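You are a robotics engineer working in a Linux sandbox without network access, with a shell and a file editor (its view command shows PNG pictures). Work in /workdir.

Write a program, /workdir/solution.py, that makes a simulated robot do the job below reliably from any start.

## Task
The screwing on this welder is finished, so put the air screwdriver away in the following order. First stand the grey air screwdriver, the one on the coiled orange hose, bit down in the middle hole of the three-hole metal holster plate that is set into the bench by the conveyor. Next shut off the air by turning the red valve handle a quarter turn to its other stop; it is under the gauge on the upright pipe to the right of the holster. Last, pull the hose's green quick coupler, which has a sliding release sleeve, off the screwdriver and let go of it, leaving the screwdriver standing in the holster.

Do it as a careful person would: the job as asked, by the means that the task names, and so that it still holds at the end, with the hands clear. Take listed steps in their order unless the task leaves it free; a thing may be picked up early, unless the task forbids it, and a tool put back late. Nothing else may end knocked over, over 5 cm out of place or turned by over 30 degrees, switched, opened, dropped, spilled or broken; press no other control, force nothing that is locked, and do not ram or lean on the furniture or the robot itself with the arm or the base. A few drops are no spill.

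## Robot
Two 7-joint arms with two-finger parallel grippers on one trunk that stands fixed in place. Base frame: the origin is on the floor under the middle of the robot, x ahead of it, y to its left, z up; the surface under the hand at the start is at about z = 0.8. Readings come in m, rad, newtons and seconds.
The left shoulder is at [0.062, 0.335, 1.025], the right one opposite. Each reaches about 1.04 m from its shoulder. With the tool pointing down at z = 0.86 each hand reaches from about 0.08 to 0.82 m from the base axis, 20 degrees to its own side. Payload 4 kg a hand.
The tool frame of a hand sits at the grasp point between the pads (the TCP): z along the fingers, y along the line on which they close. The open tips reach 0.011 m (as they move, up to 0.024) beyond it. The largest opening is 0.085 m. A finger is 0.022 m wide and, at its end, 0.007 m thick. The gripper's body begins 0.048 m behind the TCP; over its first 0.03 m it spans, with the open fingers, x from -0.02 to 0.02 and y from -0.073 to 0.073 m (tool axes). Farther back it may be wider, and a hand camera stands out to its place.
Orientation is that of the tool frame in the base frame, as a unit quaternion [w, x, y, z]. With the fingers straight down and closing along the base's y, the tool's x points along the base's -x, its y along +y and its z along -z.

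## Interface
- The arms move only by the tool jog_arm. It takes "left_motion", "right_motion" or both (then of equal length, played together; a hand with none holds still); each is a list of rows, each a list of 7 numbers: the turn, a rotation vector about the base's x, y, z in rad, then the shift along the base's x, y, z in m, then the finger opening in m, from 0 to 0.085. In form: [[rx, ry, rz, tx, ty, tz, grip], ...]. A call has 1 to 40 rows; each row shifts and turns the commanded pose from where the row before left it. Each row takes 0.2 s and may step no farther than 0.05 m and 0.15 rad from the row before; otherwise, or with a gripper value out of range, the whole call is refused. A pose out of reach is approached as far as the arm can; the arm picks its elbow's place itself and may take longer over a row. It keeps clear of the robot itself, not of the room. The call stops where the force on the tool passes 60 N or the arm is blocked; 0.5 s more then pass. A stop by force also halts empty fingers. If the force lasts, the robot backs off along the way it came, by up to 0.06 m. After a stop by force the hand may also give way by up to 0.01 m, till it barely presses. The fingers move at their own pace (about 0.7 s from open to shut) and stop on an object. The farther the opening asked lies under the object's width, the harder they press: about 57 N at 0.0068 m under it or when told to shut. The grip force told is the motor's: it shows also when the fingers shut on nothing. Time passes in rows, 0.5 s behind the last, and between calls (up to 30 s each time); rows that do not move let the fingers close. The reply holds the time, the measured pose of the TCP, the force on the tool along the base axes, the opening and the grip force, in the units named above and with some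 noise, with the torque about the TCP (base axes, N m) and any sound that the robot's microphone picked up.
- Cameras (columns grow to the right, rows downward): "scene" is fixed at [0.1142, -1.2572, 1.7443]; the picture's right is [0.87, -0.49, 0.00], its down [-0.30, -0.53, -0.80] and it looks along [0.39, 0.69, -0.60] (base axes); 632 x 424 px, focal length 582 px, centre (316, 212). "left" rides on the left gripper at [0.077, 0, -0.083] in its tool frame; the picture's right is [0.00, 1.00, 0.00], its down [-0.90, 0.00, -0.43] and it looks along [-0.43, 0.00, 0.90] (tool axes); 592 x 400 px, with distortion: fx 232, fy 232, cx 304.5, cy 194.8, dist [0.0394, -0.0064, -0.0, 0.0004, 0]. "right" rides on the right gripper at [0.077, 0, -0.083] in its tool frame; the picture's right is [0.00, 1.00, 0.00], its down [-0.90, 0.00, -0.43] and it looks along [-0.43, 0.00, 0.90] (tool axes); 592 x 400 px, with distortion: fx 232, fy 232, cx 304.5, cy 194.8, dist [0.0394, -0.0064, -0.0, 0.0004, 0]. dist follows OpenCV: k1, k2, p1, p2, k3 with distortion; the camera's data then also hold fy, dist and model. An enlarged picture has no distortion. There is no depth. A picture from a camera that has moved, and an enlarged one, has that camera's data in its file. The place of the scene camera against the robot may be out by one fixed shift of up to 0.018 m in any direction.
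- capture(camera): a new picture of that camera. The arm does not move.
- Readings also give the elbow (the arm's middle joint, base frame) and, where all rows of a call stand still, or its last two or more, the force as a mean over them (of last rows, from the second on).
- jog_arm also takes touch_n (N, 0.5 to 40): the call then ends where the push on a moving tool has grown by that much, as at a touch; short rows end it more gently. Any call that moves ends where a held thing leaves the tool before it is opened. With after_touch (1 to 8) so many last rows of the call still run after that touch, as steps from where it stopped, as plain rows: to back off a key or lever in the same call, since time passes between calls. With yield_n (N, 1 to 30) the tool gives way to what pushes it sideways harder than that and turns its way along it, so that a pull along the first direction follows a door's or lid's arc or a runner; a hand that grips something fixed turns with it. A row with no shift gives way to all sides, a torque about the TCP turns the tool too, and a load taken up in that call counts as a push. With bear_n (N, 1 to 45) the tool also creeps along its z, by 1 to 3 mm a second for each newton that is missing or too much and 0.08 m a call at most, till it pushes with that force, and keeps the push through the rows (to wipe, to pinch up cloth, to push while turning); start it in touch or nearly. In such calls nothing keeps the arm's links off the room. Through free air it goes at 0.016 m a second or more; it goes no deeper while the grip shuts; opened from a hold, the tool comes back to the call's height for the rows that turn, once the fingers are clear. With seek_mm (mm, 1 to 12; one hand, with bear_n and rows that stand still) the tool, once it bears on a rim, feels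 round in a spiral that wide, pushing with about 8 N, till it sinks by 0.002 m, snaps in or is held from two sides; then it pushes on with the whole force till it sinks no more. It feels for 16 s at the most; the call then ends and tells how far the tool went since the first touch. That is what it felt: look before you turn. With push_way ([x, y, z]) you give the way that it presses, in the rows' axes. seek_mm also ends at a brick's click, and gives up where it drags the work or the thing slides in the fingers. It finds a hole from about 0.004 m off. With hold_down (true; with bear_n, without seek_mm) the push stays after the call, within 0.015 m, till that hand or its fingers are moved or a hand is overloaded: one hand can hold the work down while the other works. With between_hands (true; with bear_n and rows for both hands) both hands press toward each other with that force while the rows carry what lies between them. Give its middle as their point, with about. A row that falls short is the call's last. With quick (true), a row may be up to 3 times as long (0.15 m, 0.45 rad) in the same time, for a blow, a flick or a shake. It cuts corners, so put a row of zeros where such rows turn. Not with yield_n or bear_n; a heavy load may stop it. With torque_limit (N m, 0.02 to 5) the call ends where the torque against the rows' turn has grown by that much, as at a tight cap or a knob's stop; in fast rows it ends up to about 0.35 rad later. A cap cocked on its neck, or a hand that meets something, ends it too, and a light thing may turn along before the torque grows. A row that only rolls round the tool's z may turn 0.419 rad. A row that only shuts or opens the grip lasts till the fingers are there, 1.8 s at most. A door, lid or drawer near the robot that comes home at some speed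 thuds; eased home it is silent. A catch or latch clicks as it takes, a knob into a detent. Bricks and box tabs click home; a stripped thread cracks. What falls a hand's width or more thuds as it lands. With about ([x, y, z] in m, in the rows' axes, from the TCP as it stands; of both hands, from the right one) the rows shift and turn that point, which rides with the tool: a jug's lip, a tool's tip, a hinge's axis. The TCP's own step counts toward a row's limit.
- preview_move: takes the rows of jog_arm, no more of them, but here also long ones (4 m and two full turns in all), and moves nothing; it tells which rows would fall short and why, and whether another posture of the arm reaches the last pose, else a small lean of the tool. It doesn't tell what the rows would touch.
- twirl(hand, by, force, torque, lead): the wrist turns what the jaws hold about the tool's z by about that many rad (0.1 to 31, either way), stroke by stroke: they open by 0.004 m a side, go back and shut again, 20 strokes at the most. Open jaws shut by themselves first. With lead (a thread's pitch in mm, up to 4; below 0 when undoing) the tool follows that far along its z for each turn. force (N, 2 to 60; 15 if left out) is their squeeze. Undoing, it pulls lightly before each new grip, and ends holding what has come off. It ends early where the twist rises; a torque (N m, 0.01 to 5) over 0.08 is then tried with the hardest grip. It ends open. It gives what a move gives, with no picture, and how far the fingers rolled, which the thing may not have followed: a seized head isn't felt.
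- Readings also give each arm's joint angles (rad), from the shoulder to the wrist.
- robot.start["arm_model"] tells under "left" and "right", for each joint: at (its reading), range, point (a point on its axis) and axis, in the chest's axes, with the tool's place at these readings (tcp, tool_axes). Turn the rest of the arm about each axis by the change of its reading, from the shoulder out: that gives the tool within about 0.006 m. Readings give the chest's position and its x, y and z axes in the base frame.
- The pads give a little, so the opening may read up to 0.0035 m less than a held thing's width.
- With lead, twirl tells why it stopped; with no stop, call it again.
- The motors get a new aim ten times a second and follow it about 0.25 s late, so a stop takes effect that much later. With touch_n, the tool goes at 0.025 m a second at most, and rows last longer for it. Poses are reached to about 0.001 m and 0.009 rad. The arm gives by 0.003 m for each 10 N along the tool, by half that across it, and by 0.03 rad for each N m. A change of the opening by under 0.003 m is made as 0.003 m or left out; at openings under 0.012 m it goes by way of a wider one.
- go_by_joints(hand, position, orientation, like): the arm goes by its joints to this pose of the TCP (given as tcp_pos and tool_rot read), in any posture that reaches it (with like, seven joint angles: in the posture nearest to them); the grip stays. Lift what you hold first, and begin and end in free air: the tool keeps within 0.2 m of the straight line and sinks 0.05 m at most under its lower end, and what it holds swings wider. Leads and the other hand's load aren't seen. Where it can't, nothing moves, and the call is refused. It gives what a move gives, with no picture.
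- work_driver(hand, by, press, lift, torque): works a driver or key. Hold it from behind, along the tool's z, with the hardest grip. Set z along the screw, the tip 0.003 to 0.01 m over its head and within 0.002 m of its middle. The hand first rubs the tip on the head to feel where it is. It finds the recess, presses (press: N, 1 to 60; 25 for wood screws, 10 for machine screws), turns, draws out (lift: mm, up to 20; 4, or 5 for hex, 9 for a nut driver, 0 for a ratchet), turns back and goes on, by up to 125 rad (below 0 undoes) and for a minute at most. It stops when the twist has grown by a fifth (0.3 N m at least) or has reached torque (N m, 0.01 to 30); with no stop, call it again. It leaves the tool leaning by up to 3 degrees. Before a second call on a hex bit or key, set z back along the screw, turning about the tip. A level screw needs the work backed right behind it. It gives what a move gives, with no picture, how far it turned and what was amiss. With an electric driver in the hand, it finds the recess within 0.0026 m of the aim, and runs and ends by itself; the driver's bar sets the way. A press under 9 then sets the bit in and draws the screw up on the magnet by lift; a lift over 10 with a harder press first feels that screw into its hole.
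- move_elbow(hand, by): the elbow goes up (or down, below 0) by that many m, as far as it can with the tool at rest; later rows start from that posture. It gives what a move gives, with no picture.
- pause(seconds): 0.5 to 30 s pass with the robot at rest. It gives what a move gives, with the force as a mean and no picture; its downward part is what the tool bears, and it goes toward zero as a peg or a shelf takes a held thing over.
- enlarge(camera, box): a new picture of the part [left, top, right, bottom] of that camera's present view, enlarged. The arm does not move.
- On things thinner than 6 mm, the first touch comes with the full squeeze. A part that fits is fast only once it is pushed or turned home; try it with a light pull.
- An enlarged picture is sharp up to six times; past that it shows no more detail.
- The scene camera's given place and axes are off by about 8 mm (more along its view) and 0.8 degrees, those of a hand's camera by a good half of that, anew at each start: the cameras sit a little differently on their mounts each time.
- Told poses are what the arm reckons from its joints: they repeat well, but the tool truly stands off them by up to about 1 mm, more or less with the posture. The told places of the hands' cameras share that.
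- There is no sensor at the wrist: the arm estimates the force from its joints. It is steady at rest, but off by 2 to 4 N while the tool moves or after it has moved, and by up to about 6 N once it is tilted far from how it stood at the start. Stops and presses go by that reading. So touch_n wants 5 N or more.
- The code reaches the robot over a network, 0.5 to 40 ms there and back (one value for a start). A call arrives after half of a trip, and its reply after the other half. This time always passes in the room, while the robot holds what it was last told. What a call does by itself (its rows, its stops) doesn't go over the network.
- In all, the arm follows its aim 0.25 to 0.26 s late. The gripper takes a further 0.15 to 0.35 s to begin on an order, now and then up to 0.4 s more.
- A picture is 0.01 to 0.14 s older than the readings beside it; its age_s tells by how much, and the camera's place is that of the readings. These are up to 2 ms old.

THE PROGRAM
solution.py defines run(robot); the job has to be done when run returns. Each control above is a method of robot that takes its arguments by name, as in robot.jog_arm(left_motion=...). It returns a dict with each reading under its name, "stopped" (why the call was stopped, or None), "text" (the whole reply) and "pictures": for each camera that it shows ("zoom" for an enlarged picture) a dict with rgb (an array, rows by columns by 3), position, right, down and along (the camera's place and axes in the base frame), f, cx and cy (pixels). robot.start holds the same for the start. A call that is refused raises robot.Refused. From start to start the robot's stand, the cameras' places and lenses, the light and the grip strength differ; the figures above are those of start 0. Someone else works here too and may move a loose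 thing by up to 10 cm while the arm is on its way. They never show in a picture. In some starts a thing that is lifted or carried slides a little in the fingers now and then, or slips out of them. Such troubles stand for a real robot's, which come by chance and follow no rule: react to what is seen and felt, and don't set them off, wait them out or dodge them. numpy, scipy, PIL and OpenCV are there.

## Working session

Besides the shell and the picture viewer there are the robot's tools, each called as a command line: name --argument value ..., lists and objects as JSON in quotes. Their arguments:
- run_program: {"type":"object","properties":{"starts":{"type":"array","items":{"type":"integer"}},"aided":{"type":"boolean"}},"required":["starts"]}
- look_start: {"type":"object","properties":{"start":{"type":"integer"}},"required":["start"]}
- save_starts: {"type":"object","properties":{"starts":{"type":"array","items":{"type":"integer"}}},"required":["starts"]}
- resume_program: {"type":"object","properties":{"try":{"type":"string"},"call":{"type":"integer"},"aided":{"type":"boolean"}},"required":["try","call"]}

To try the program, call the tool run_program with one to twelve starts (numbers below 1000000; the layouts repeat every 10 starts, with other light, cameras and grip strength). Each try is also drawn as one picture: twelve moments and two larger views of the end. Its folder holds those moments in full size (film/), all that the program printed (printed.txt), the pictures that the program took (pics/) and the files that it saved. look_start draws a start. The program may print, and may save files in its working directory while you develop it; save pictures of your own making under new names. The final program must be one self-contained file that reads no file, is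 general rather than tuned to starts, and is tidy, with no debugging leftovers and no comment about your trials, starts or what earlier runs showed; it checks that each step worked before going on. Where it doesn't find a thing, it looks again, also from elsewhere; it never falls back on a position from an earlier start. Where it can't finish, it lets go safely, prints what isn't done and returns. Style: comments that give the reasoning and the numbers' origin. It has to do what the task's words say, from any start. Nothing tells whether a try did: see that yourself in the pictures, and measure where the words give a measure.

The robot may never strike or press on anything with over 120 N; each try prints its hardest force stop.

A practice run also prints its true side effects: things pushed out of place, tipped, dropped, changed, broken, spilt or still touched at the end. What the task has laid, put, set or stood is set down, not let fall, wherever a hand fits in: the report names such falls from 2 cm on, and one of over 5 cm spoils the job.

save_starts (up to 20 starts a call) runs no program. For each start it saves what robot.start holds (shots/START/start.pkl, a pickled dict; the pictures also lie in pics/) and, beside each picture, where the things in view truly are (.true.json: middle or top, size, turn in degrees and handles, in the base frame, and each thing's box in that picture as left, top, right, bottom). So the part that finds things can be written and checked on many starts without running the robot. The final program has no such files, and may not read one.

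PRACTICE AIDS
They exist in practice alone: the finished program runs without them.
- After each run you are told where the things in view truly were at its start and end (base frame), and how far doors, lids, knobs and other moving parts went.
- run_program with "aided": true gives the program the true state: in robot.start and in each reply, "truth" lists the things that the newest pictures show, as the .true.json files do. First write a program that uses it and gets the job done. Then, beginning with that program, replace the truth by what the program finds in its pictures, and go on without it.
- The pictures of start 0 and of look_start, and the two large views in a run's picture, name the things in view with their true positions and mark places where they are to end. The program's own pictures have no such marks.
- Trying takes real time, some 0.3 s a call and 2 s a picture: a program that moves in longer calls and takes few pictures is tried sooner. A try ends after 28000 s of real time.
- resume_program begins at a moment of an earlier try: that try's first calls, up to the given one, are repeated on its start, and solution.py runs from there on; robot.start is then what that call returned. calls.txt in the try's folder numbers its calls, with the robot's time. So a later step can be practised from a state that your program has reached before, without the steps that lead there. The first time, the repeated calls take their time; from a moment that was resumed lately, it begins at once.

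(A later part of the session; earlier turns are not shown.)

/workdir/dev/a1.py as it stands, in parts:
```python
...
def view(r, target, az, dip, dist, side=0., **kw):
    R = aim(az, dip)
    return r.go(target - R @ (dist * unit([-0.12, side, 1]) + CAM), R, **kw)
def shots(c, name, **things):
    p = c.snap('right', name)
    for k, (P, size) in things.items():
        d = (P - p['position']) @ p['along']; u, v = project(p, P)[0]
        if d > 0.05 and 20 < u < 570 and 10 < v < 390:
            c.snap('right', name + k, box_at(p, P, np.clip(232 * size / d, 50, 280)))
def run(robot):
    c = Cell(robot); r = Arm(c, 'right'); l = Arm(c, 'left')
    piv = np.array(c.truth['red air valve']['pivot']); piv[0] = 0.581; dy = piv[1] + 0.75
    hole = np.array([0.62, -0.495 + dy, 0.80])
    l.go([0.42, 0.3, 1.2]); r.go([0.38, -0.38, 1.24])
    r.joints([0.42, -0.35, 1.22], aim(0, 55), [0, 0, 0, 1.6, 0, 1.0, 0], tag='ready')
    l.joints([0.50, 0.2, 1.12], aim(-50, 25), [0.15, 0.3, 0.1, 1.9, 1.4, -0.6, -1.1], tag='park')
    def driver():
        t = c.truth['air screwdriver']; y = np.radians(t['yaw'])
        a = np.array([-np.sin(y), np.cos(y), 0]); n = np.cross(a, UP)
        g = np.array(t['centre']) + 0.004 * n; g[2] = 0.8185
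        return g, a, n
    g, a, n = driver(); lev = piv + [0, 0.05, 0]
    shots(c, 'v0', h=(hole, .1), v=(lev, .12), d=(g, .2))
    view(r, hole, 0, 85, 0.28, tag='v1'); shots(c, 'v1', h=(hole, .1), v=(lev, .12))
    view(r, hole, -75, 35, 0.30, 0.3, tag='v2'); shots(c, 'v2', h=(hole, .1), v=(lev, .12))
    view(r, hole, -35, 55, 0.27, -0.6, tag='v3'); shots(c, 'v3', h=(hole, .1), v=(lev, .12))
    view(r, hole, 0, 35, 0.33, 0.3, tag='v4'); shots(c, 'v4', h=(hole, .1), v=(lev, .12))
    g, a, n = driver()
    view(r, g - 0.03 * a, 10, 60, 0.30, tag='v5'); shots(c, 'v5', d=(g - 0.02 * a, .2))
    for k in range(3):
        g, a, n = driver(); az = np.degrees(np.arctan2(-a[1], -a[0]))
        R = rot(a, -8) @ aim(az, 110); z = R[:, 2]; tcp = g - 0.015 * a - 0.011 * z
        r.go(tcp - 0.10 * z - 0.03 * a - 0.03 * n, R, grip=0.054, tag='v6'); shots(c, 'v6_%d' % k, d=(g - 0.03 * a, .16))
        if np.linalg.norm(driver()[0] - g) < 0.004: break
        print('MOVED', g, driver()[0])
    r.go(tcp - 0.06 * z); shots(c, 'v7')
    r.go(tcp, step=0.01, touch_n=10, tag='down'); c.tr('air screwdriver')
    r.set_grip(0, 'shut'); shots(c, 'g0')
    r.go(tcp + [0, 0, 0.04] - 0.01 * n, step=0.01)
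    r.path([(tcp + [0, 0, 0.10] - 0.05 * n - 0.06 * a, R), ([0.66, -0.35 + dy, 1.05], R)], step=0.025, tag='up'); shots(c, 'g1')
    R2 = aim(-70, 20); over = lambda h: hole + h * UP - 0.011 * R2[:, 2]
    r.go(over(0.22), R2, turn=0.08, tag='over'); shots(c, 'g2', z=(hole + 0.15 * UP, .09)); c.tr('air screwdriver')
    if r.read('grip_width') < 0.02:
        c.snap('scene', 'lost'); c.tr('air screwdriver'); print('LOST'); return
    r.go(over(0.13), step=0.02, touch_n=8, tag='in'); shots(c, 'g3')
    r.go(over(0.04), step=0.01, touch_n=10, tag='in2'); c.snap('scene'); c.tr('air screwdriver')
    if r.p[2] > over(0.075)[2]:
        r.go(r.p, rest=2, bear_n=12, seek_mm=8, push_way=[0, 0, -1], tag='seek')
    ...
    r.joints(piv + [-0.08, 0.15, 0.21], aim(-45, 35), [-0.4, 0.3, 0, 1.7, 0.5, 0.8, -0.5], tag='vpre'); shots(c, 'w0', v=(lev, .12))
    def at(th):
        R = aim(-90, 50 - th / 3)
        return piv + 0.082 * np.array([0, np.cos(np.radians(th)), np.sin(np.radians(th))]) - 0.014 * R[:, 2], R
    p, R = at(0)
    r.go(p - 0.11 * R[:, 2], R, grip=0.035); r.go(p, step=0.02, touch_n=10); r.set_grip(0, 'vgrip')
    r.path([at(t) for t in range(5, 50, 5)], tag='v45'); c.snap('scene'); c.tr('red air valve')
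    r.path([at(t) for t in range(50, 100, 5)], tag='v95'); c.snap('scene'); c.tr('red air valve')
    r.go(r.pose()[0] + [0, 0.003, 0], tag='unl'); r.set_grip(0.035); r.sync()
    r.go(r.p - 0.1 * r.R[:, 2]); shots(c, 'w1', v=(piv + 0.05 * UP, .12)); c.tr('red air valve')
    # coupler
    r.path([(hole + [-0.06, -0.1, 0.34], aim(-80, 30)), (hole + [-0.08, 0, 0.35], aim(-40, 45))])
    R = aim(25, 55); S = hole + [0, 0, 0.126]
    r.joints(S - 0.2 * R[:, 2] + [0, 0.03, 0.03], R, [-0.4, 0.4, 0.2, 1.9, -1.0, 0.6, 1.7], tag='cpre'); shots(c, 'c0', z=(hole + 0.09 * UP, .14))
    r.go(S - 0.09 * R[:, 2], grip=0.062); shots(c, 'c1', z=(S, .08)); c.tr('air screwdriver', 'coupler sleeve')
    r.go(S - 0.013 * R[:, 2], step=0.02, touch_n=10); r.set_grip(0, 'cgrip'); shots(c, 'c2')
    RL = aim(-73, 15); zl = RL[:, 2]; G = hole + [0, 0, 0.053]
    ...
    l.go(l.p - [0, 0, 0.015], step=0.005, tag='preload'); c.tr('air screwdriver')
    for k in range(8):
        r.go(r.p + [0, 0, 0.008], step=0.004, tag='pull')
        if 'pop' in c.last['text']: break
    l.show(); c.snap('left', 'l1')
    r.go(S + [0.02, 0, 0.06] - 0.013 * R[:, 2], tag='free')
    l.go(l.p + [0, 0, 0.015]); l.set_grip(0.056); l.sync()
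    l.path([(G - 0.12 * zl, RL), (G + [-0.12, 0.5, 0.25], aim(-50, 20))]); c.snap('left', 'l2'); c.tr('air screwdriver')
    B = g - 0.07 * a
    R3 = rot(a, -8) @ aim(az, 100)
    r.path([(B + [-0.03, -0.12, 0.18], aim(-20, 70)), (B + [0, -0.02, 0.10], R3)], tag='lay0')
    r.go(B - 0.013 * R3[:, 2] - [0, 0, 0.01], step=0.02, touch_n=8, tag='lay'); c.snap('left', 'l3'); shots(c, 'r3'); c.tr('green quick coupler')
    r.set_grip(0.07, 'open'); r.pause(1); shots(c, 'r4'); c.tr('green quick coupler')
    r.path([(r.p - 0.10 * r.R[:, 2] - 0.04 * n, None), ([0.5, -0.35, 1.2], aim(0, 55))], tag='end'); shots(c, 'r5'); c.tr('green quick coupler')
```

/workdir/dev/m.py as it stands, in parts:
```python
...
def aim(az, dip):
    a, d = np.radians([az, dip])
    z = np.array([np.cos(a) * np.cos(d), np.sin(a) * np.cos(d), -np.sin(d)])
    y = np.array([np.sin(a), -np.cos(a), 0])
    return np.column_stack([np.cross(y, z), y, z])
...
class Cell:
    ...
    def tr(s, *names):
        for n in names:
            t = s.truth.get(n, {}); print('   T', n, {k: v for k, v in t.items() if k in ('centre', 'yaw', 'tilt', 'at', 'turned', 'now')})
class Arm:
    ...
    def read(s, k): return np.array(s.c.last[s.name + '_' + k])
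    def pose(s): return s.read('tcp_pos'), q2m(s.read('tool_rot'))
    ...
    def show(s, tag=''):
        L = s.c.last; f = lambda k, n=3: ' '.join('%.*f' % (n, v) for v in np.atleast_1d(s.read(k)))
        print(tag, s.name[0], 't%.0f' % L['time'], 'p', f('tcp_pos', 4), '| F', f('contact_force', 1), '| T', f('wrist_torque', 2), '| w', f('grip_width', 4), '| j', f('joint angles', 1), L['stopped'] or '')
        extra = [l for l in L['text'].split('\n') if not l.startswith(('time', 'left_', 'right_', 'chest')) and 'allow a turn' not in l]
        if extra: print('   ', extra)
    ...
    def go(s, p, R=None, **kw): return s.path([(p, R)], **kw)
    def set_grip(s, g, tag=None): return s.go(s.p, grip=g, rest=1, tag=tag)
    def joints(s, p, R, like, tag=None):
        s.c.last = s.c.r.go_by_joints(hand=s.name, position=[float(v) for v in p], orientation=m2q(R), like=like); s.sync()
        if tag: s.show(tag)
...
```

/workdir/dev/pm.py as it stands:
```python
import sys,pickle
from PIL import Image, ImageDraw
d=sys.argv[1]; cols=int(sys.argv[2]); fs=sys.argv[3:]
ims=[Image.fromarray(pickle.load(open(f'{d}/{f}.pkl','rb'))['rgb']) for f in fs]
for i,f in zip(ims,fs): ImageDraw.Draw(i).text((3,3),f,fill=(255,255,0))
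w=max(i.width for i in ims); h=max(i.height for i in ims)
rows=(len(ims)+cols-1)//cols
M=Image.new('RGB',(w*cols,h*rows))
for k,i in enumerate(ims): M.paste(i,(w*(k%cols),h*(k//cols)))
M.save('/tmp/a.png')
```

run_program --starts '[1]' --aided true

```text
start 1: the program ran to its end; ended at 155 s after 100 calls; force stops 0; side effects: none; picture: runs/011_start1/film.png
truly, at the start (base frame, m): air screwdriver middle [0.74, -0.081, 0.819], turned 23.0 degrees; red air valve middle [0.586, -0.603, 0.94], turned to 90.0 degrees (shut 0.0, open 90.0); green quick coupler middle [0.787, -0.18, 0.818], turned 23.0 degrees; first spare panel arc force wire connector middle [0.277, -0.535, 1.054], turned -136.0 degrees; first spare panel meter twisted wires middle [0.29, -0.61, 1.044]; first spare panel arc force twisted wires middle [0.265, -0.55, 1.018]; first spare panel lamp wire connector middle [0.26, -0.488, 1.009], turned -117.0 degrees; first spare panel lamp twisted wires middle [0.257, -0.522, 1.002]; first spare panel meter wire connector middle [0.367, -0.687, 1.06], turned 164.0 degrees; first spare panel current twisted wires middle [0.231, -0.566, 1.015]; first spare panel arc force knob middle [0.264, -0.582, 0.96], turned to 0.0 degrees (shut -135.0, open 135.0); gauge needle middle [0.587, -0.644, 1.079], turned to 162.0 degrees (shut 0.0, open 163.0); first spare panel current knob middle [0.197, -0.582, 0.96], turned to 0.0 degrees (shut -135.0, open 135.0); front panel middle [0.23, -0.562, 0.905], turned -90.0 degrees; bare chassis middle [0.428, -0.66, 0.91], turned -90.0 degrees; bare chassis breaker toggle middle [0.435, -0.501, 0.838], turned to -25.0 degrees (shut -25.0, open 25.0)
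truly, at the end (base frame, m): air screwdriver middle [0.618, -0.395, 0.835], turned 93.0 degrees; red air valve middle [0.586, -0.649, 0.987], turned to 1.0 degrees (shut 0.0, open 90.0); green quick coupler middle [0.797, -0.166, 0.753], turned 106.0 degrees; driver direction switch middle [0.621, -0.368, 0.89], turned to 0.0 degrees (shut 0.0, open 90.0); bare chassis fan rotor middle [0.434, -0.526, 0.923], turned to -0.0 degrees (shut 0.0, open 360.0); screw dish middle [0.687, 0.114, 0.81], turned -90.0 degrees; current knob middle [0.787, -0.045, 0.96], turned to 0.0 degrees (shut -135.0, open 135.0); first spare panel lamp twisted wires middle [0.257, -0.522, 1.002]; current twisted wires middle [0.82, -0.027, 1.015]; lamp wire connector middle [0.845, 0.053, 1.009], turned -113.0 degrees; first spare panel meter twisted wires middle [0.29, -0.61, 1.044]; lamp twisted wires middle [0.843, 0.02, 1.002]; sleeved lead connector middle [0.612, 0.289, 0.803], turned 163.0 degrees; current wire connector middle [0.819, -0.063, 1.022], turned -105.0 degrees; arc force twisted wires middle [0.854, -0.007, 1.018]; arc force wire connector middle [0.865, 0.008, 1.054], turned -133.0 degrees
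truly, parts that move: red air valve turns from 0 (shut) to 90 (open) degrees: 90 at the start, -0 to 90 on the way, 1 at the end; first spare panel arc force knob turns from -135 (shut) to 135 (open) degrees: 0 at the start, 0 to 0 on the way, 0 at the end; gauge needle turns from 0 (shut) to 163 (open) degrees: 162 at the start, -0 to 162 on the way, 1.9 at the end; first spare panel current knob turns from -135 (shut) to 135 (open) degrees: 0 at the start, 0 to 0 on the way, 0 at the end; bare chassis breaker toggle turns from -25 (shut) to 25 (open) degrees: -25 at the start, -25 to -25 on the way, -25 at the end; fan rotor turns from 0 (shut) to 360 (open) degrees: -0 at the start, -0 to -0 on the way, -0 at the end; bare chassis fan rotor turns from 0 (shut) to 360 (open) degrees: -0 at the start, -0 to -0 on the way, -0 at the end; right pallet stop turns from 0 (shut) to 175 (open) degrees: -0 at the start, -0 to -0 on the way, -0 at the end
6, 0.926], 'now': -0.0}
cgrip r t116 p 0.6130 -0.3985 0.9369 | F -1.1 -3.4 0.5 | T 0.02 -0.17 -0.26 | w 0.0243 | j 0.0 0.5 0.5 1.9 -1.1 0.7 1.7 
lpre l t119 p 0.5297 -0.0952 1.0523 | F -2.6 0.1 -0.8 | T 0.00 -0.45 0.40 | w 0.0852 | j 0.2 0.5 -0.2 1.9 1.2 -0.7 -0.6 
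lgrip l t126 p 0.6195 -0.3827 0.8569 | F 1.2 2.3 -0.5 | T -0.04 -0.43 0.36 | w 0.0357 | j 0.6 1.3 -0.3 1.0 1.0 -0.5 -0.5 
preload l t128 p 0.6195 -0.3830 0.8567 | F -2.8 7.4 11.5 | T 0.02 -0.16 0.46 | w 0.0357 | j 0.6 1.3 -0.3 1.0 1.0 -0.6 -0.5 
   T air screwdriver {'centre': [0.618, -0.394, 0.835], 'yaw': 97.0, 'tilt': 0}
pull r t129 p 0.6126 -0.3994 0.9368 | F 0.4 -3.6 -11.2 | T -0.05 -0.69 -0.31 | w 0.0243 | j -0.0 0.5 0.5 1.9 -1.1 0.7 1.7 
pull r t130 p 0.6121 -0.4000 0.9416 | F 0.5 -4.5 -14.8 | T -0.19 -0.20 -0.33 | w 0.0243 | j 0.0 0.5 0.5 1.9 -1.1 0.7 1.6 
pull r t131 p 0.6118 -0.4001 0.9454 | F 1.7 -5.5 -22.1 | T -0.14 -0.17 -0.26 | w 0.0243 | j 0.0 0.5 0.5 1.8 -1.1 0.8 1.6 
pull r t132 p 0.6129 -0.3978 0.9682 | F -1.6 0.1 -0.8 | T -0.03 -0.21 -0.14 | w 0.0243 | j 0.0 0.4 0.5 1.8 -1.0 0.8 1.6 
    ['heard: pop']
 l t132 p 0.6195 -0.3850 0.8551 | F -0.5 3.0 8.5 | T -0.36 -0.36 0.19 | w 0.0351 | j 0.6 1.3 -0.3 1.0 1.0 -0.6 -0.5 
    ['heard: pop']
free r t133 p 0.6322 -0.3972 0.9959 | F -2.1 -0.1 -1.6 | T -0.03 -0.11 -0.05 | w 0.0243 | j 0.0 0.4 0.5 1.7 -1.0 0.9 1.4 
   T air screwdriver {'centre': [0.618, -0.395, 0.835], 'yaw': 93.0, 'tilt': 0}
lay0 r t143 p 0.7721 -0.1634 0.9190 | F -0.4 -0.2 0.0 | T -0.05 -0.21 0.09 | w 0.0243 | j 0.3 1.2 0.8 0.4 -1.0 1.6 -1.2 
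lay r t148 p 0.7720 -0.1475 0.8336 | F -0.4 0.2 -0.1 | T 0.04 -0.32 0.02 | w 0.0243 | j 0.3 1.2 0.8 0.5 -1.0 1.5 -1.1 stopped in row 5 (right hand): the force on the tool changed by as much as was asked; the commanded pose now lies on the row's line, as far along as the tool got
    ["stopped in row 5 (right hand): the force on the tool changed by as much as was asked; the commanded pose now lies on the row's line, as far along as the tool got"]
   T green quick coupler {'centre': [0.778, -0.16, 0.831], 'yaw': 11.0, 'tilt': 45}
open r t149 p 0.7707 -0.1487 0.8334 | F -0.5 0.0 0.5 | T 0.12 0.11 0.03 | w 0.0699 | j 0.3 1.2 0.8 0.6 -1.0 1.5 -1.1 
   T green quick coupler {'centre': [0.797, -0.166, 0.753], 'yaw': 106.0, 'tilt': 67}
end r t155 p 0.4988 -0.3499 1.1988 | F -1.7 -0.5 0.9 | T 0.10 0.01 0.03 | w 0.0699 | j 1.1 -0.3 0.9 1.7 0.4 1.0 -0.3 
   T green quick coupler {'centre': [0.797, -0.166, 0.753], 'yaw': 106.0, 'tilt': 67}
```

```bash
cd /workdir; ls runs; cut -c1-200 runs/011_start1/printed.txt | head -50
```

```text
002_start0
003_start0
004_start0
005_start0
006_start0
007_start0
008_start0
009_start0
010_start0
011_start1
ready r t13 p 0.4200 -0.3501 1.2199 | F -1.7 -1.2 -0.1 | T 0.16 -0.28 0.04 | w 0.0852 | j -0.1 -0.3 -0.0 1.7 -0.1 1.1 0.1 
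park l t26 p 0.4999 0.2001 1.1201 | F -0.1 -0.8 -1.6 | T -0.09 -0.38 0.29 | w 0.0852 | j -0.2 0.1 0.1 2.2 1.7 -1.0 -1.0 
v1 r t28 p 0.5597 -0.3946 0.9910 | F -0.2 0.2 1.2 | T -0.01 -0.08 0.11 | w 0.0852 | j -0.1 0.4 0.0 1.5 -0.0 1.1 0.1 
v2 r t31 p 0.6528 -0.1890 0.8812 | F -0.8 -1.9 1.4 | T 0.36 0.25 0.03 | w 0.0852 | j 1.0 1.2 0.9 1.0 0.1 1.4 -1.8 
v3 r t34 p 0.4384 -0.4369 0.8920 | F -0.5 -2.3 -0.1 | T 0.27 -0.05 0.22 | w 0.0852 | j 0.8 0.4 1.1 2.5 0.7 -0.1 -1.2 
v4 r t36 p 0.4361 -0.4303 0.8922 | F -2.1 -2.1 0.8 | T 0.35 -0.13 0.21 | w 0.0852 | j 0.9 0.4 1.2 2.5 0.7 -0.2 -1.2 
    ['right hand out of reach, approached as far as the arm can: row 1 (row 1: joint 4 at its end (1 is at the shoulder); short by 0.016 m and 0.087 rad)']
v5 r t38 p 0.6143 -0.1302 0.9842 | F -1.9 -1.8 0.1 | T 0.26 -0.26 0.14 | w 0.0852 | j 0.4 0.4 -0.0 1.7 0.3 0.5 -0.4 
v6 r t41 p 0.7358 -0.1732 0.9219 | F 0.2 1.3 0.5 | T -0.18 0.20 -0.03 | w 0.0543 | j 0.1 1.1 -0.0 0.6 -0.4 1.5 -1.2 
down r t45 p 0.7497 -0.0967 0.8285 | F -0.3 0.9 -0.3 | T -0.01 -0.05 0.12 | w 0.0543 | j 0.2 1.2 0.0 0.5 -0.4 1.4 -1.2 
   T air screwdriver {'centre': [0.74, -0.081, 0.819], 'yaw': 23.0, 'tilt': 90}
shut r t47 p 0.7499 -0.0966 0.8291 | F 0.0 1.3 -0.2 | T -0.10 -0.04 0.12 | w 0.0360 | j 0.2 1.2 0.0 0.5 -0.4 1.4 -1.2 
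up r t51 p 0.6600 -0.2493 1.0499 | F -0.9 1.4 -7.2 | T -0.26 0.10 0.09 | w 0.0360 | j -0.1 0.8 -0.0 0.8 -0.4 1.6 -1.1 
over r t56 p 0.6168 -0.3841 1.0240 | F -1.0 -2.3 -6.3 | T 0.29 0.36 0.07 | w 0.0360 | j 0.8 0.8 0.7 1.6 0.9 1.1 -2.1 
   T air screwdriver {'centre': [0.617, -0.395, 1.006], 'yaw': 87.0, 'tilt': 0}
in r t60 p 0.6171 -0.3853 0.9336 | F -0.8 -2.7 -5.9 | T 0.29 0.32 0.21 | w 0.0360 | j 0.8 1.0 0.6 1.7 0.9 1.0 -2.3 
in2 r t62 p 0.6174 -0.3854 0.8893 | F -0.1 -2.6 -2.7 | T 0.39 0.30 0.35 | w 0.0360 | j 0.8 1.1 0.6 1.7 0.9 0.9 -2.4 stopped in row 6 (right hand): the force on the tool changed by as much as was asked
    ["stopped in row 6 (right hand): the force on the tool changed by as much as was asked; the commanded pose now lies on the row's line, as far along as the tool got"]
   T air screwdriver {'centre': [0.617, -0.396, 0.871], 'yaw': 87.0, 'tilt': 0}
seek r t71 p 0.6206 -0.3858 0.8533 | F 0.4 -2.8 -2.9 | T 0.28 0.43 0.10 | w 0.0360 | j 0.8 1.1 0.6 1.6 0.9 0.9 -2.4 stopped in row 3 (right hand): it sank and bears again, or is held from two sides; t
    ['the right tool went since the first touch: [0.0038, -0.0007, -0.0361]', 'stopped in row 3 (right hand): it sank and bears again, or is held from two sides; the commanded pose is now the measured
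in3 r t72 p 0.6206 -0.3859 0.8533 | F -0.2 -2.8 -2.7 | T 0.26 0.27 0.05 | w 0.0360 | j 0.8 1.2 0.6 1.6 0.9 0.9 -2.4 stopped in row 2 (right hand): the force on the tool changed by as much as was asked
    ["stopped in row 2 (right hand): the force on the tool changed by as much as was asked; the commanded pose now lies on the row's line, as far along as the tool got"]
seated r t73 p 0.6206 -0.3859 0.8533 | F -0.6 -3.2 -3.5 | T 0.29 0.25 0.09 | w 0.0360 | j 0.8 1.2 0.6 1.6 0.9 0.9 -2.4 
   T air screwdriver {'centre': [0.62, -0.397, 0.835], 'yaw': 88.0, 'tilt': 0}
   T air screwdriver {'centre': [0.621, -0.396, 0.835], 'yaw': 80.0, 'tilt': 0}
vpre r t83 p 0.5009 -0.5001 1.1496 | F -1.4 -1.0 1.4 | T 0.38 0.32 0.20 | w 0.0600 | j -0.7 -0.1 -0.7 2.0 1.0 0.7 -1.4 
vgrip r t91 p 0.5809 -0.5588 0.9509 | F 1.5 -2.2 1.0 | T 0.32 0.38 0.06 | w 0.0081 | j -0.4 0.7 -0.6 1.5 1.1 1.3 -2.1 
v45 r t94 p 0.5808 -0.5795 1.0058 | F 0.9 1.8 -10.4 | T 0.77 0.32 -0.18 | w 0.0081 | j -0.3 0.7 -0.5 1.5 1.2 1.5 -2.2 
   T red air valve {'centre': [0.586, -0.619, 0.976], 'now': 41.3}
v95 r t96 p 0.5808 -0.6272 1.0239 | F -5.0 21.5 -7.6 | T 0.96 0.14 -0.33 | w 0.0081 | j -0.2 0.8 -0.3 1.5 1.5 1.5 -2.3 
   T red air valve {'centre': [0.586, -0.65, 0.987], 'now': -0.0}
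unl r t97 p 0.5809 -0.6263 1.0234 | F 2.2 -3.6 -11.2 | T 0.89 0.33 -0.10 | w 0.0081 | j -0.2 0.8 -0.3 1.5 1.5 1.5 -2.3 
   T red air valve {'centre': [0.586, -0.649, 0.987], 'now': 1.0}
cpre r t110 p 0.5161 -0.4137 1.1202 | F -1.9 0.1 0.2 | T 0.08 -0.18 -0.11 | w 0.0351 | j 0.0 0.1 0.6 1.7 -0.6 1.1 1.2 
   T air screwdriver {'centre': [0.621, -0.396, 0.835], 'yaw': 80.0, 'tilt': 0}
   T coupler sleeve {'centre': [0.626, -0.396, 0.926], 'now': -0.0}
cgrip r t116 p 0.6130 -0.3985 0.9369 | F -1.1 -3.4 0.5 | T 0.02 -0.17 -0.26 | w 0.0243 | j 0.0 0.5 0.5 1.9 -1.1 0.7 1.7 
lpre l t119 p 0.5297 -0.0952 1.0523 | F -2.6 0.1 -0.8 | T 0.00 -0.45 0.40 | w 0.0852 | j 0.2 0.5 -0.2 1.9 1.2 -0.7 -0.6 
lgrip l t126 p 0.6195 -0.3827 0.8569 | F 1.2 2.3 -0.5 | T -0.04 -0.43 0.36 | w 0.0357 | j 0.6 1.3 -0.3 1.0 1.0 -0.5 -0.5 
preload l t128 p 0.6195 -0.3830 0.8567 | F -2.8 7.4 11.5 | T 0.02 -0.16 0.46 | w 0.0357 | j 0.6 1.3 -0.3 1.0 1.0 -0.6 -0.5 
   T air screwdriver {'centre': [0.618, -0.394, 0.835], 'yaw': 97.0, 'tilt': 0}
pull r t129 p 0.6126 -0.3994 0.9368 | F 0.4 -3.6 -11.2 | T -0.05 -0.69 -0.31 | w 0.0243 | j -0.0 0.5 0.5 1.9 -1.1 0.7 1.7 
pull r t130 p 0.6121 -0.4000 0.9416 | F 0.5 -4.5 -14.8 | T -0.19 -0.20 -0.33 | w 0.0243 | j 0.0 0.5 0.5 1.9 -1.1 0.7 1.6 
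pull r t131 p 0.6118 -0.4001 0.9454 | F 1.7 -5.5 -22.1 | T -0.14 -0.17 -0.26 | w 0.0243 | j 0.0 0.5 0.5 1.8 -1.1 0.8 1.6 
pull r t132 p 0.6129 -0.3978 0.9682 | F -1.6 0.1 -0.8 | T -0.03 -0.21 -0.14 | w 0.0243 | j 0.0 0.4 0.5 1.8 -1.0 0.8 1.6 
    ['heard: pop']
 l t132 p 0.6195 -0.3850 0.8551 | F -0.5 3.0 8.5 | T -0.36 -0.36 0.19 | w 0.0351 | j 0.6 1.3 -0.3 1.0 1.0 -0.6 -0.5 
    ['heard: pop']
free r t133 p 0.6322 -0.3972 0.9959 | F -2.1 -0.1 -1.6 | T -0.03 -0.11 -0.05 | w 0.0243 | j 0.0 0.4 0.5 1.7 -1.0 0.9 1.4 
```

View /workdir/runs/011_start1/film.png

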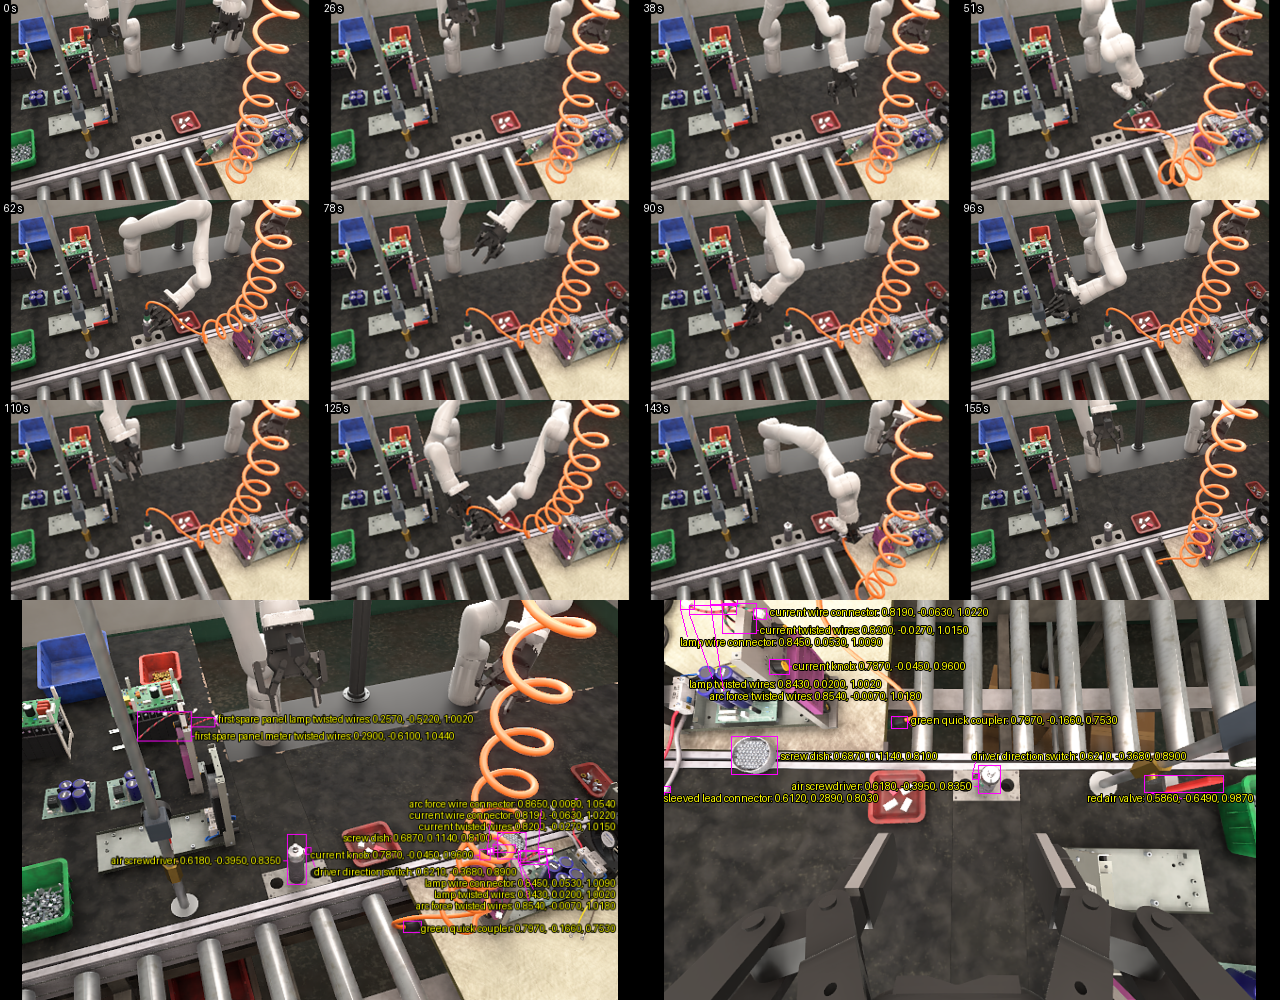

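```bash
cd /workdir; ls runs/011_start1/*.pkl | xargs -n1 basename | tr '\n' ' '; python3 dev/pm.py runs/011_start1 3 v0 v0h v0v v0d v2 v2h v2v v5 v5d v6_0 v6_0d v7
```

```text
c0.pkl c0z.pkl c1.pkl c1z.pkl c2.pkl g0.pkl g1.pkl g2.pkl g2z.pkl g3.pkl g4.pkl h0.pkl h0z.pkl l0.pkl l1.pkl l2.pkl l3.pkl r3.pkl r4.pkl r5.pkl v0.pkl v0d.pkl v0h.pkl v0v.pkl v1.pkl v1h.pkl v2.pkl v2h.pkl v3.pkl v3h.pkl v4.pkl v4h.pkl v5.pkl v5d.pkl v6_0.pkl v6_0d.pkl v7.pkl w0.pkl w0v.pkl w1.pkl w1v.pkl Traceback (most recent call last):
  File "/workdir/dev/pm.py", line 4, in <module>
    ims=[Image.fromarray(pickle.load(open(f'{d}/{f}.pkl','rb'))['rgb']) for f in fs]
                                     ~~~~^^^^^^^^^^^^^^^^^^^^^
FileNotFoundError: [Errno 2] No such file or directory: 'runs/011_start1/v2v.pkl'
```

View /tmp/a.png

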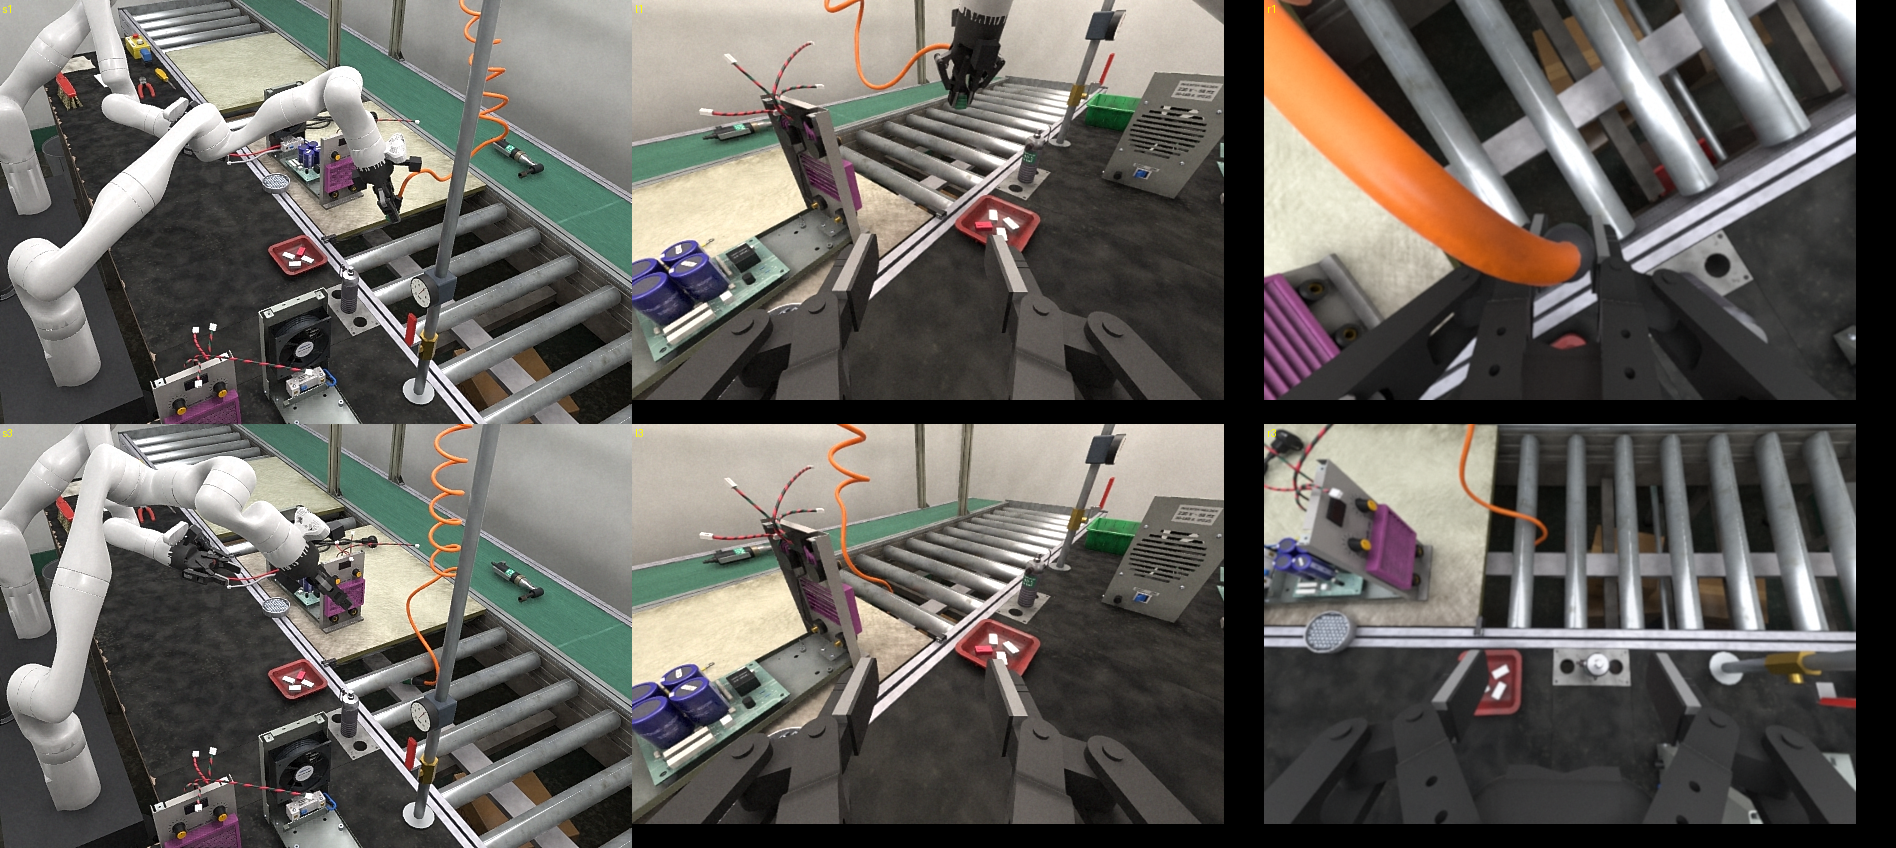

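```bash
cd /workdir; python3 dev/pm.py runs/011_start1 3 v0 v0h v0v v0d v2 v2h v5d v6_0 v6_0d g2 g2z g3 h0z c1z w0v
```

```text
(no output)
```

View /tmp/a.png

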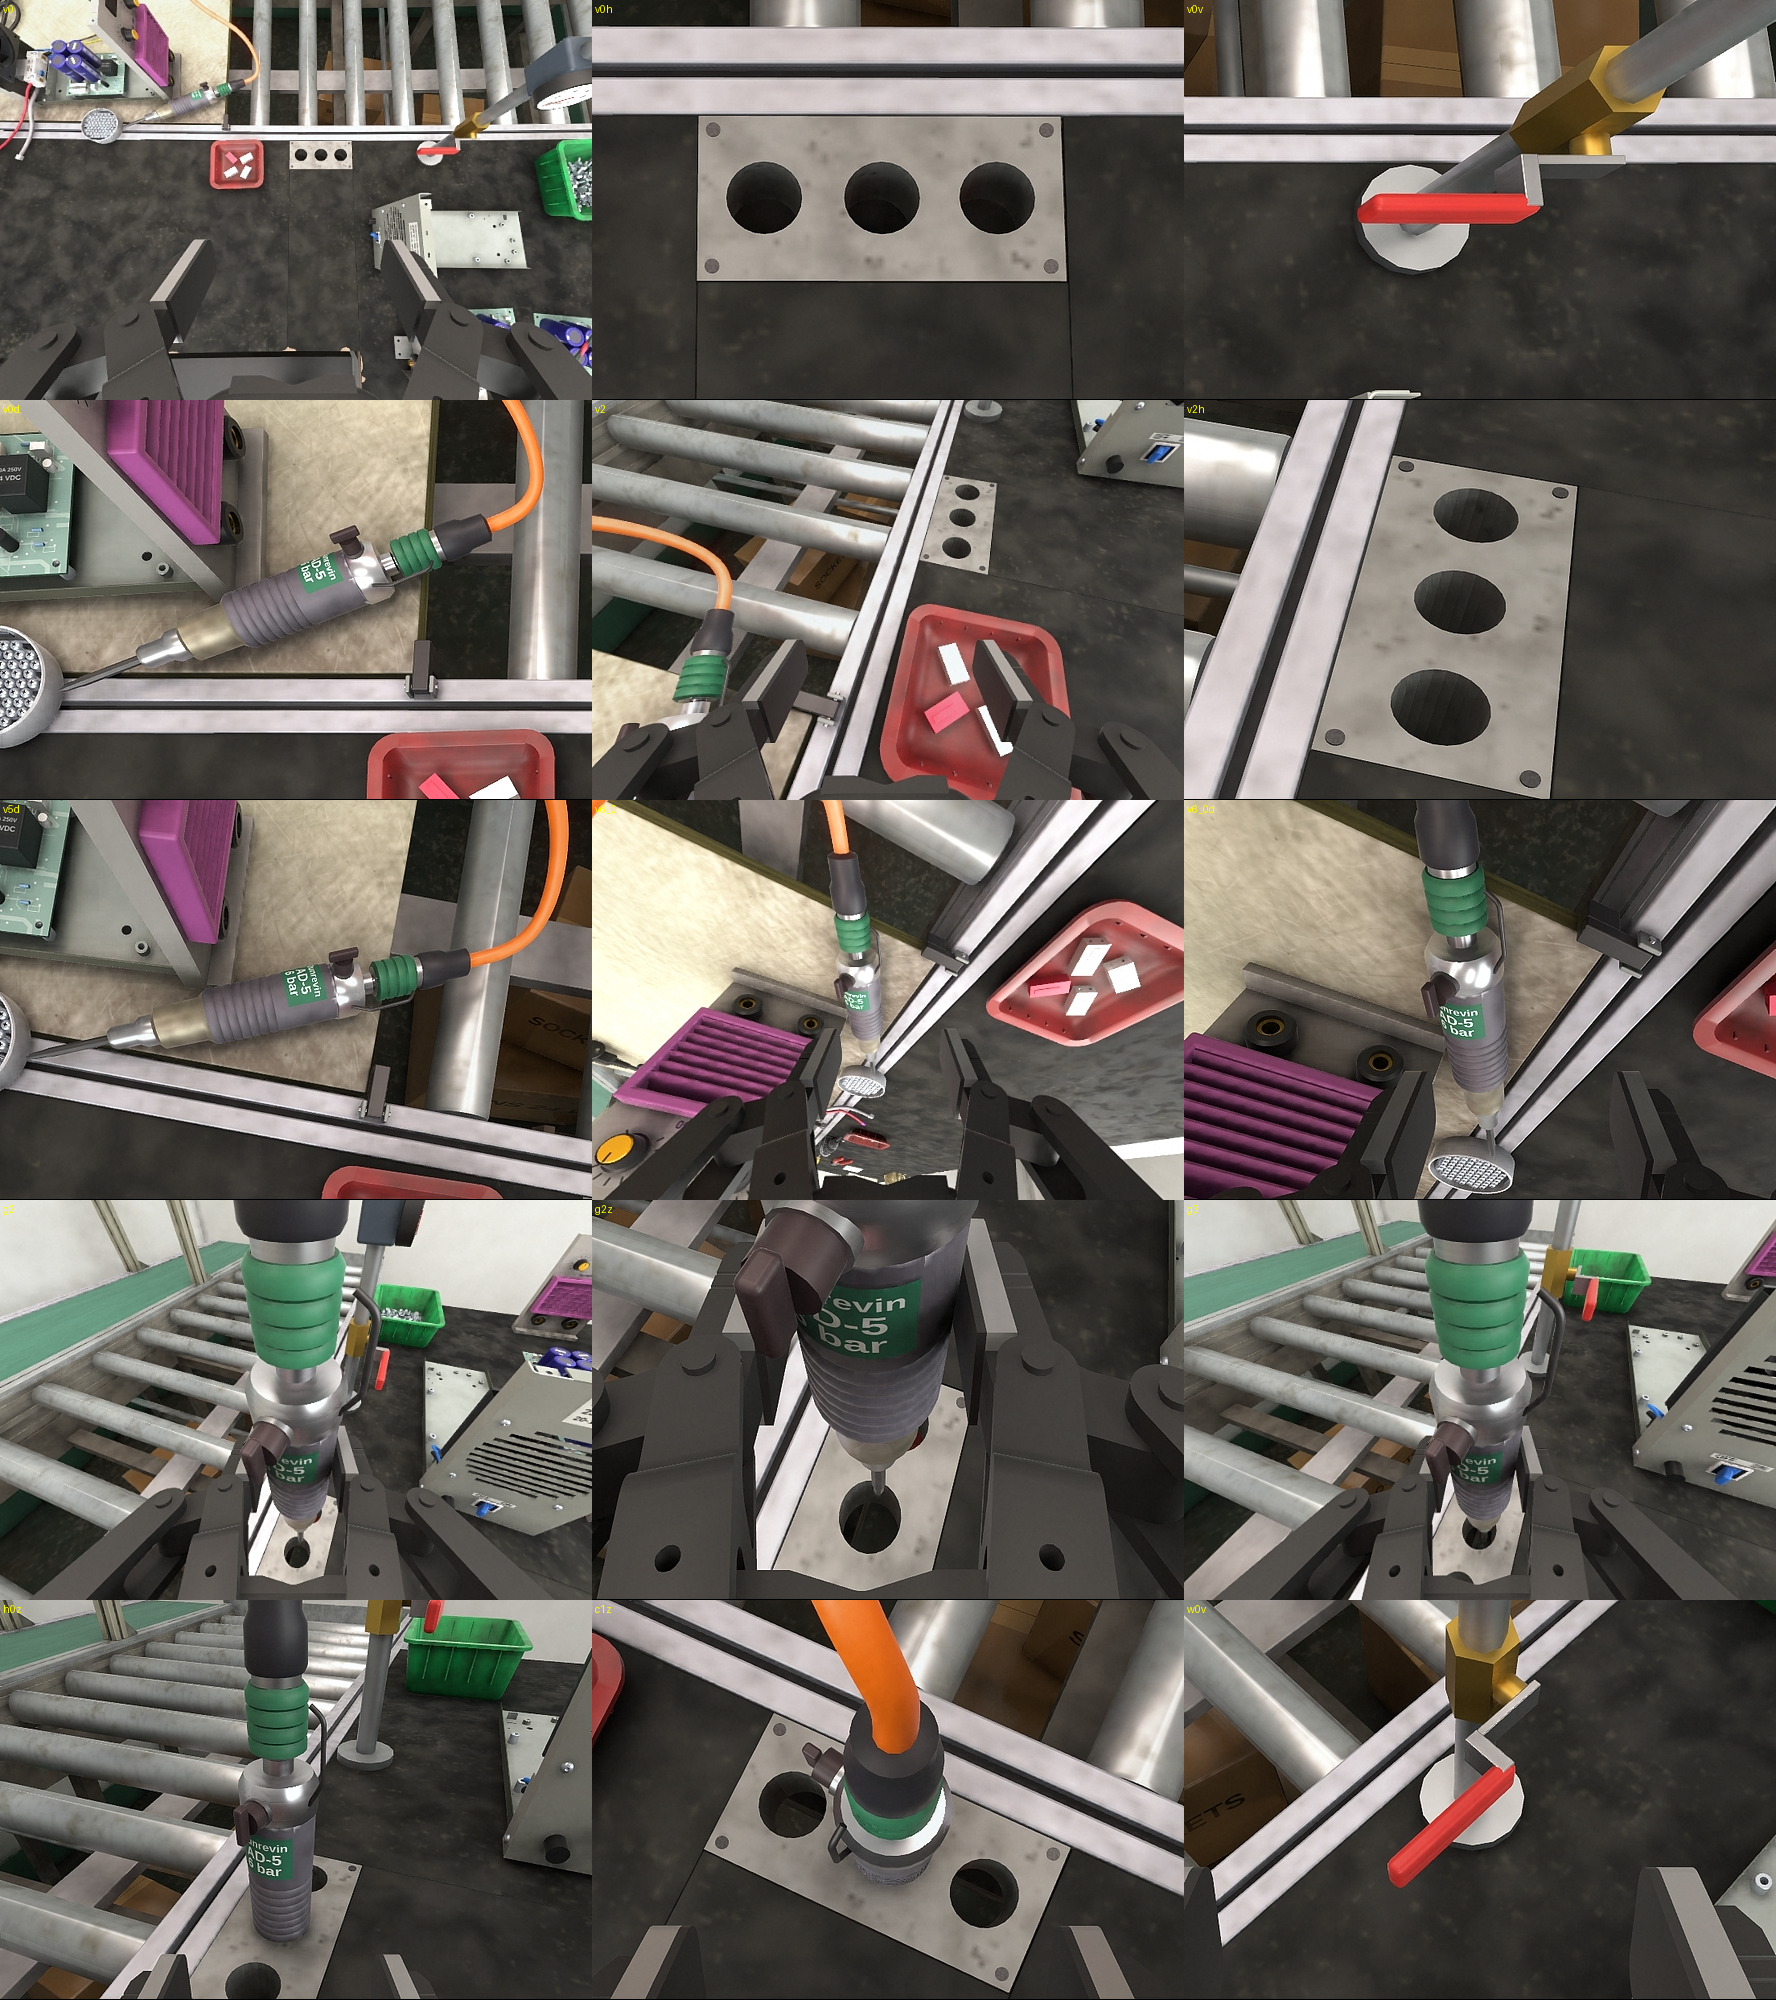

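```bash
cd /workdir; python3 - <<'E'
s=open('dev/a1.py').read()
a=s.index("    view(r, hole, 0, 85"); b=s.index("    g, a, n = driver()\n    view(r, g")
s=s[:a]+"""    view(r, hole, 0, 85, 0.32, tag='v1'); shots(c, 'v1', h=(hole, .1))
    view(r, hole, -40, 55, 0.40, -0.55, tag='v3'); shots(c, 'v3', h=(hole, .1), v=(lev, .12))
    view(r, hole, -75, 38, 0.43, 0.1, tag='v2'); shots(c, 'v2', h=(hole, .1), v=(lev, .12))
"""+s[b:]
s=s.replace("l.joints([0.50, 0.2, 1.12], aim(-50, 25)","l.joints([0.52, 0.30, 1.13], aim(-35, 30)").replace("[0.15, 0.3, 0.1, 1.9, 1.4, -0.6, -1.1]","[0, 0.1, 0.1, 2.1, 1.5, -0.8, -1.0]")
s=s.replace("view(r, g - 0.03 * a, 10, 60, 0.30","view(r, g - 0.03 * a, -15, 65, 0.33")
s=s.replace("B = g - 0.07 * a","B = g - 0.035 * a").replace("aim(az, 100)","aim(az, 108)").replace("r.set_grip(0.07, 'open')","r.set_grip(0.058, 'open')")
s=s.replace("(B + [0, -0.02, 0.10], R3)","(B - 0.11 * R3[:, 2] - 0.03 * a - 0.02 * n, R3), (B - 0.07 * R3[:, 2], R3)")
s=s.replace("    r.go(r.pose()[0] + [0, 0.003, 0], tag='unl')","    r.go(r.pose()[0], tag='unl')")
s=s.replace("; shots(c, 'g1')","; shots(c, 'g1'); c.tr('air screwdriver')")
s+="    print('.\\n' * 600)\n"
open('dev/a1.py','w').write(s)
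m=open('dev/m.py').read()
m=m.replace("if not l.startswith(('time', 'left_', 'right_', 'chest'))","if not l.startswith(('time', 'left_', 'right_', 'chest', 'stopped'))").replace("L['stopped'] or '')","(L['stopped'] or '')[:75])")
open('dev/m.py','w').write(m)
E
sed -i "s/print('.\\\\n' \* 600)/print(' ' * 3000)/" dev/a1.py; tail -2 dev/a1.py; cat dev/m.py dev/a1.py > solution.py
```

```text
    r.path([(r.p - 0.10 * r.R[:, 2] - 0.04 * n, None), ([0.5, -0.35, 1.2], aim(0, 55))], tag='end'); shots(c, 'r5'); c.tr('green quick coupler')
    print(' ' * 3000)
```

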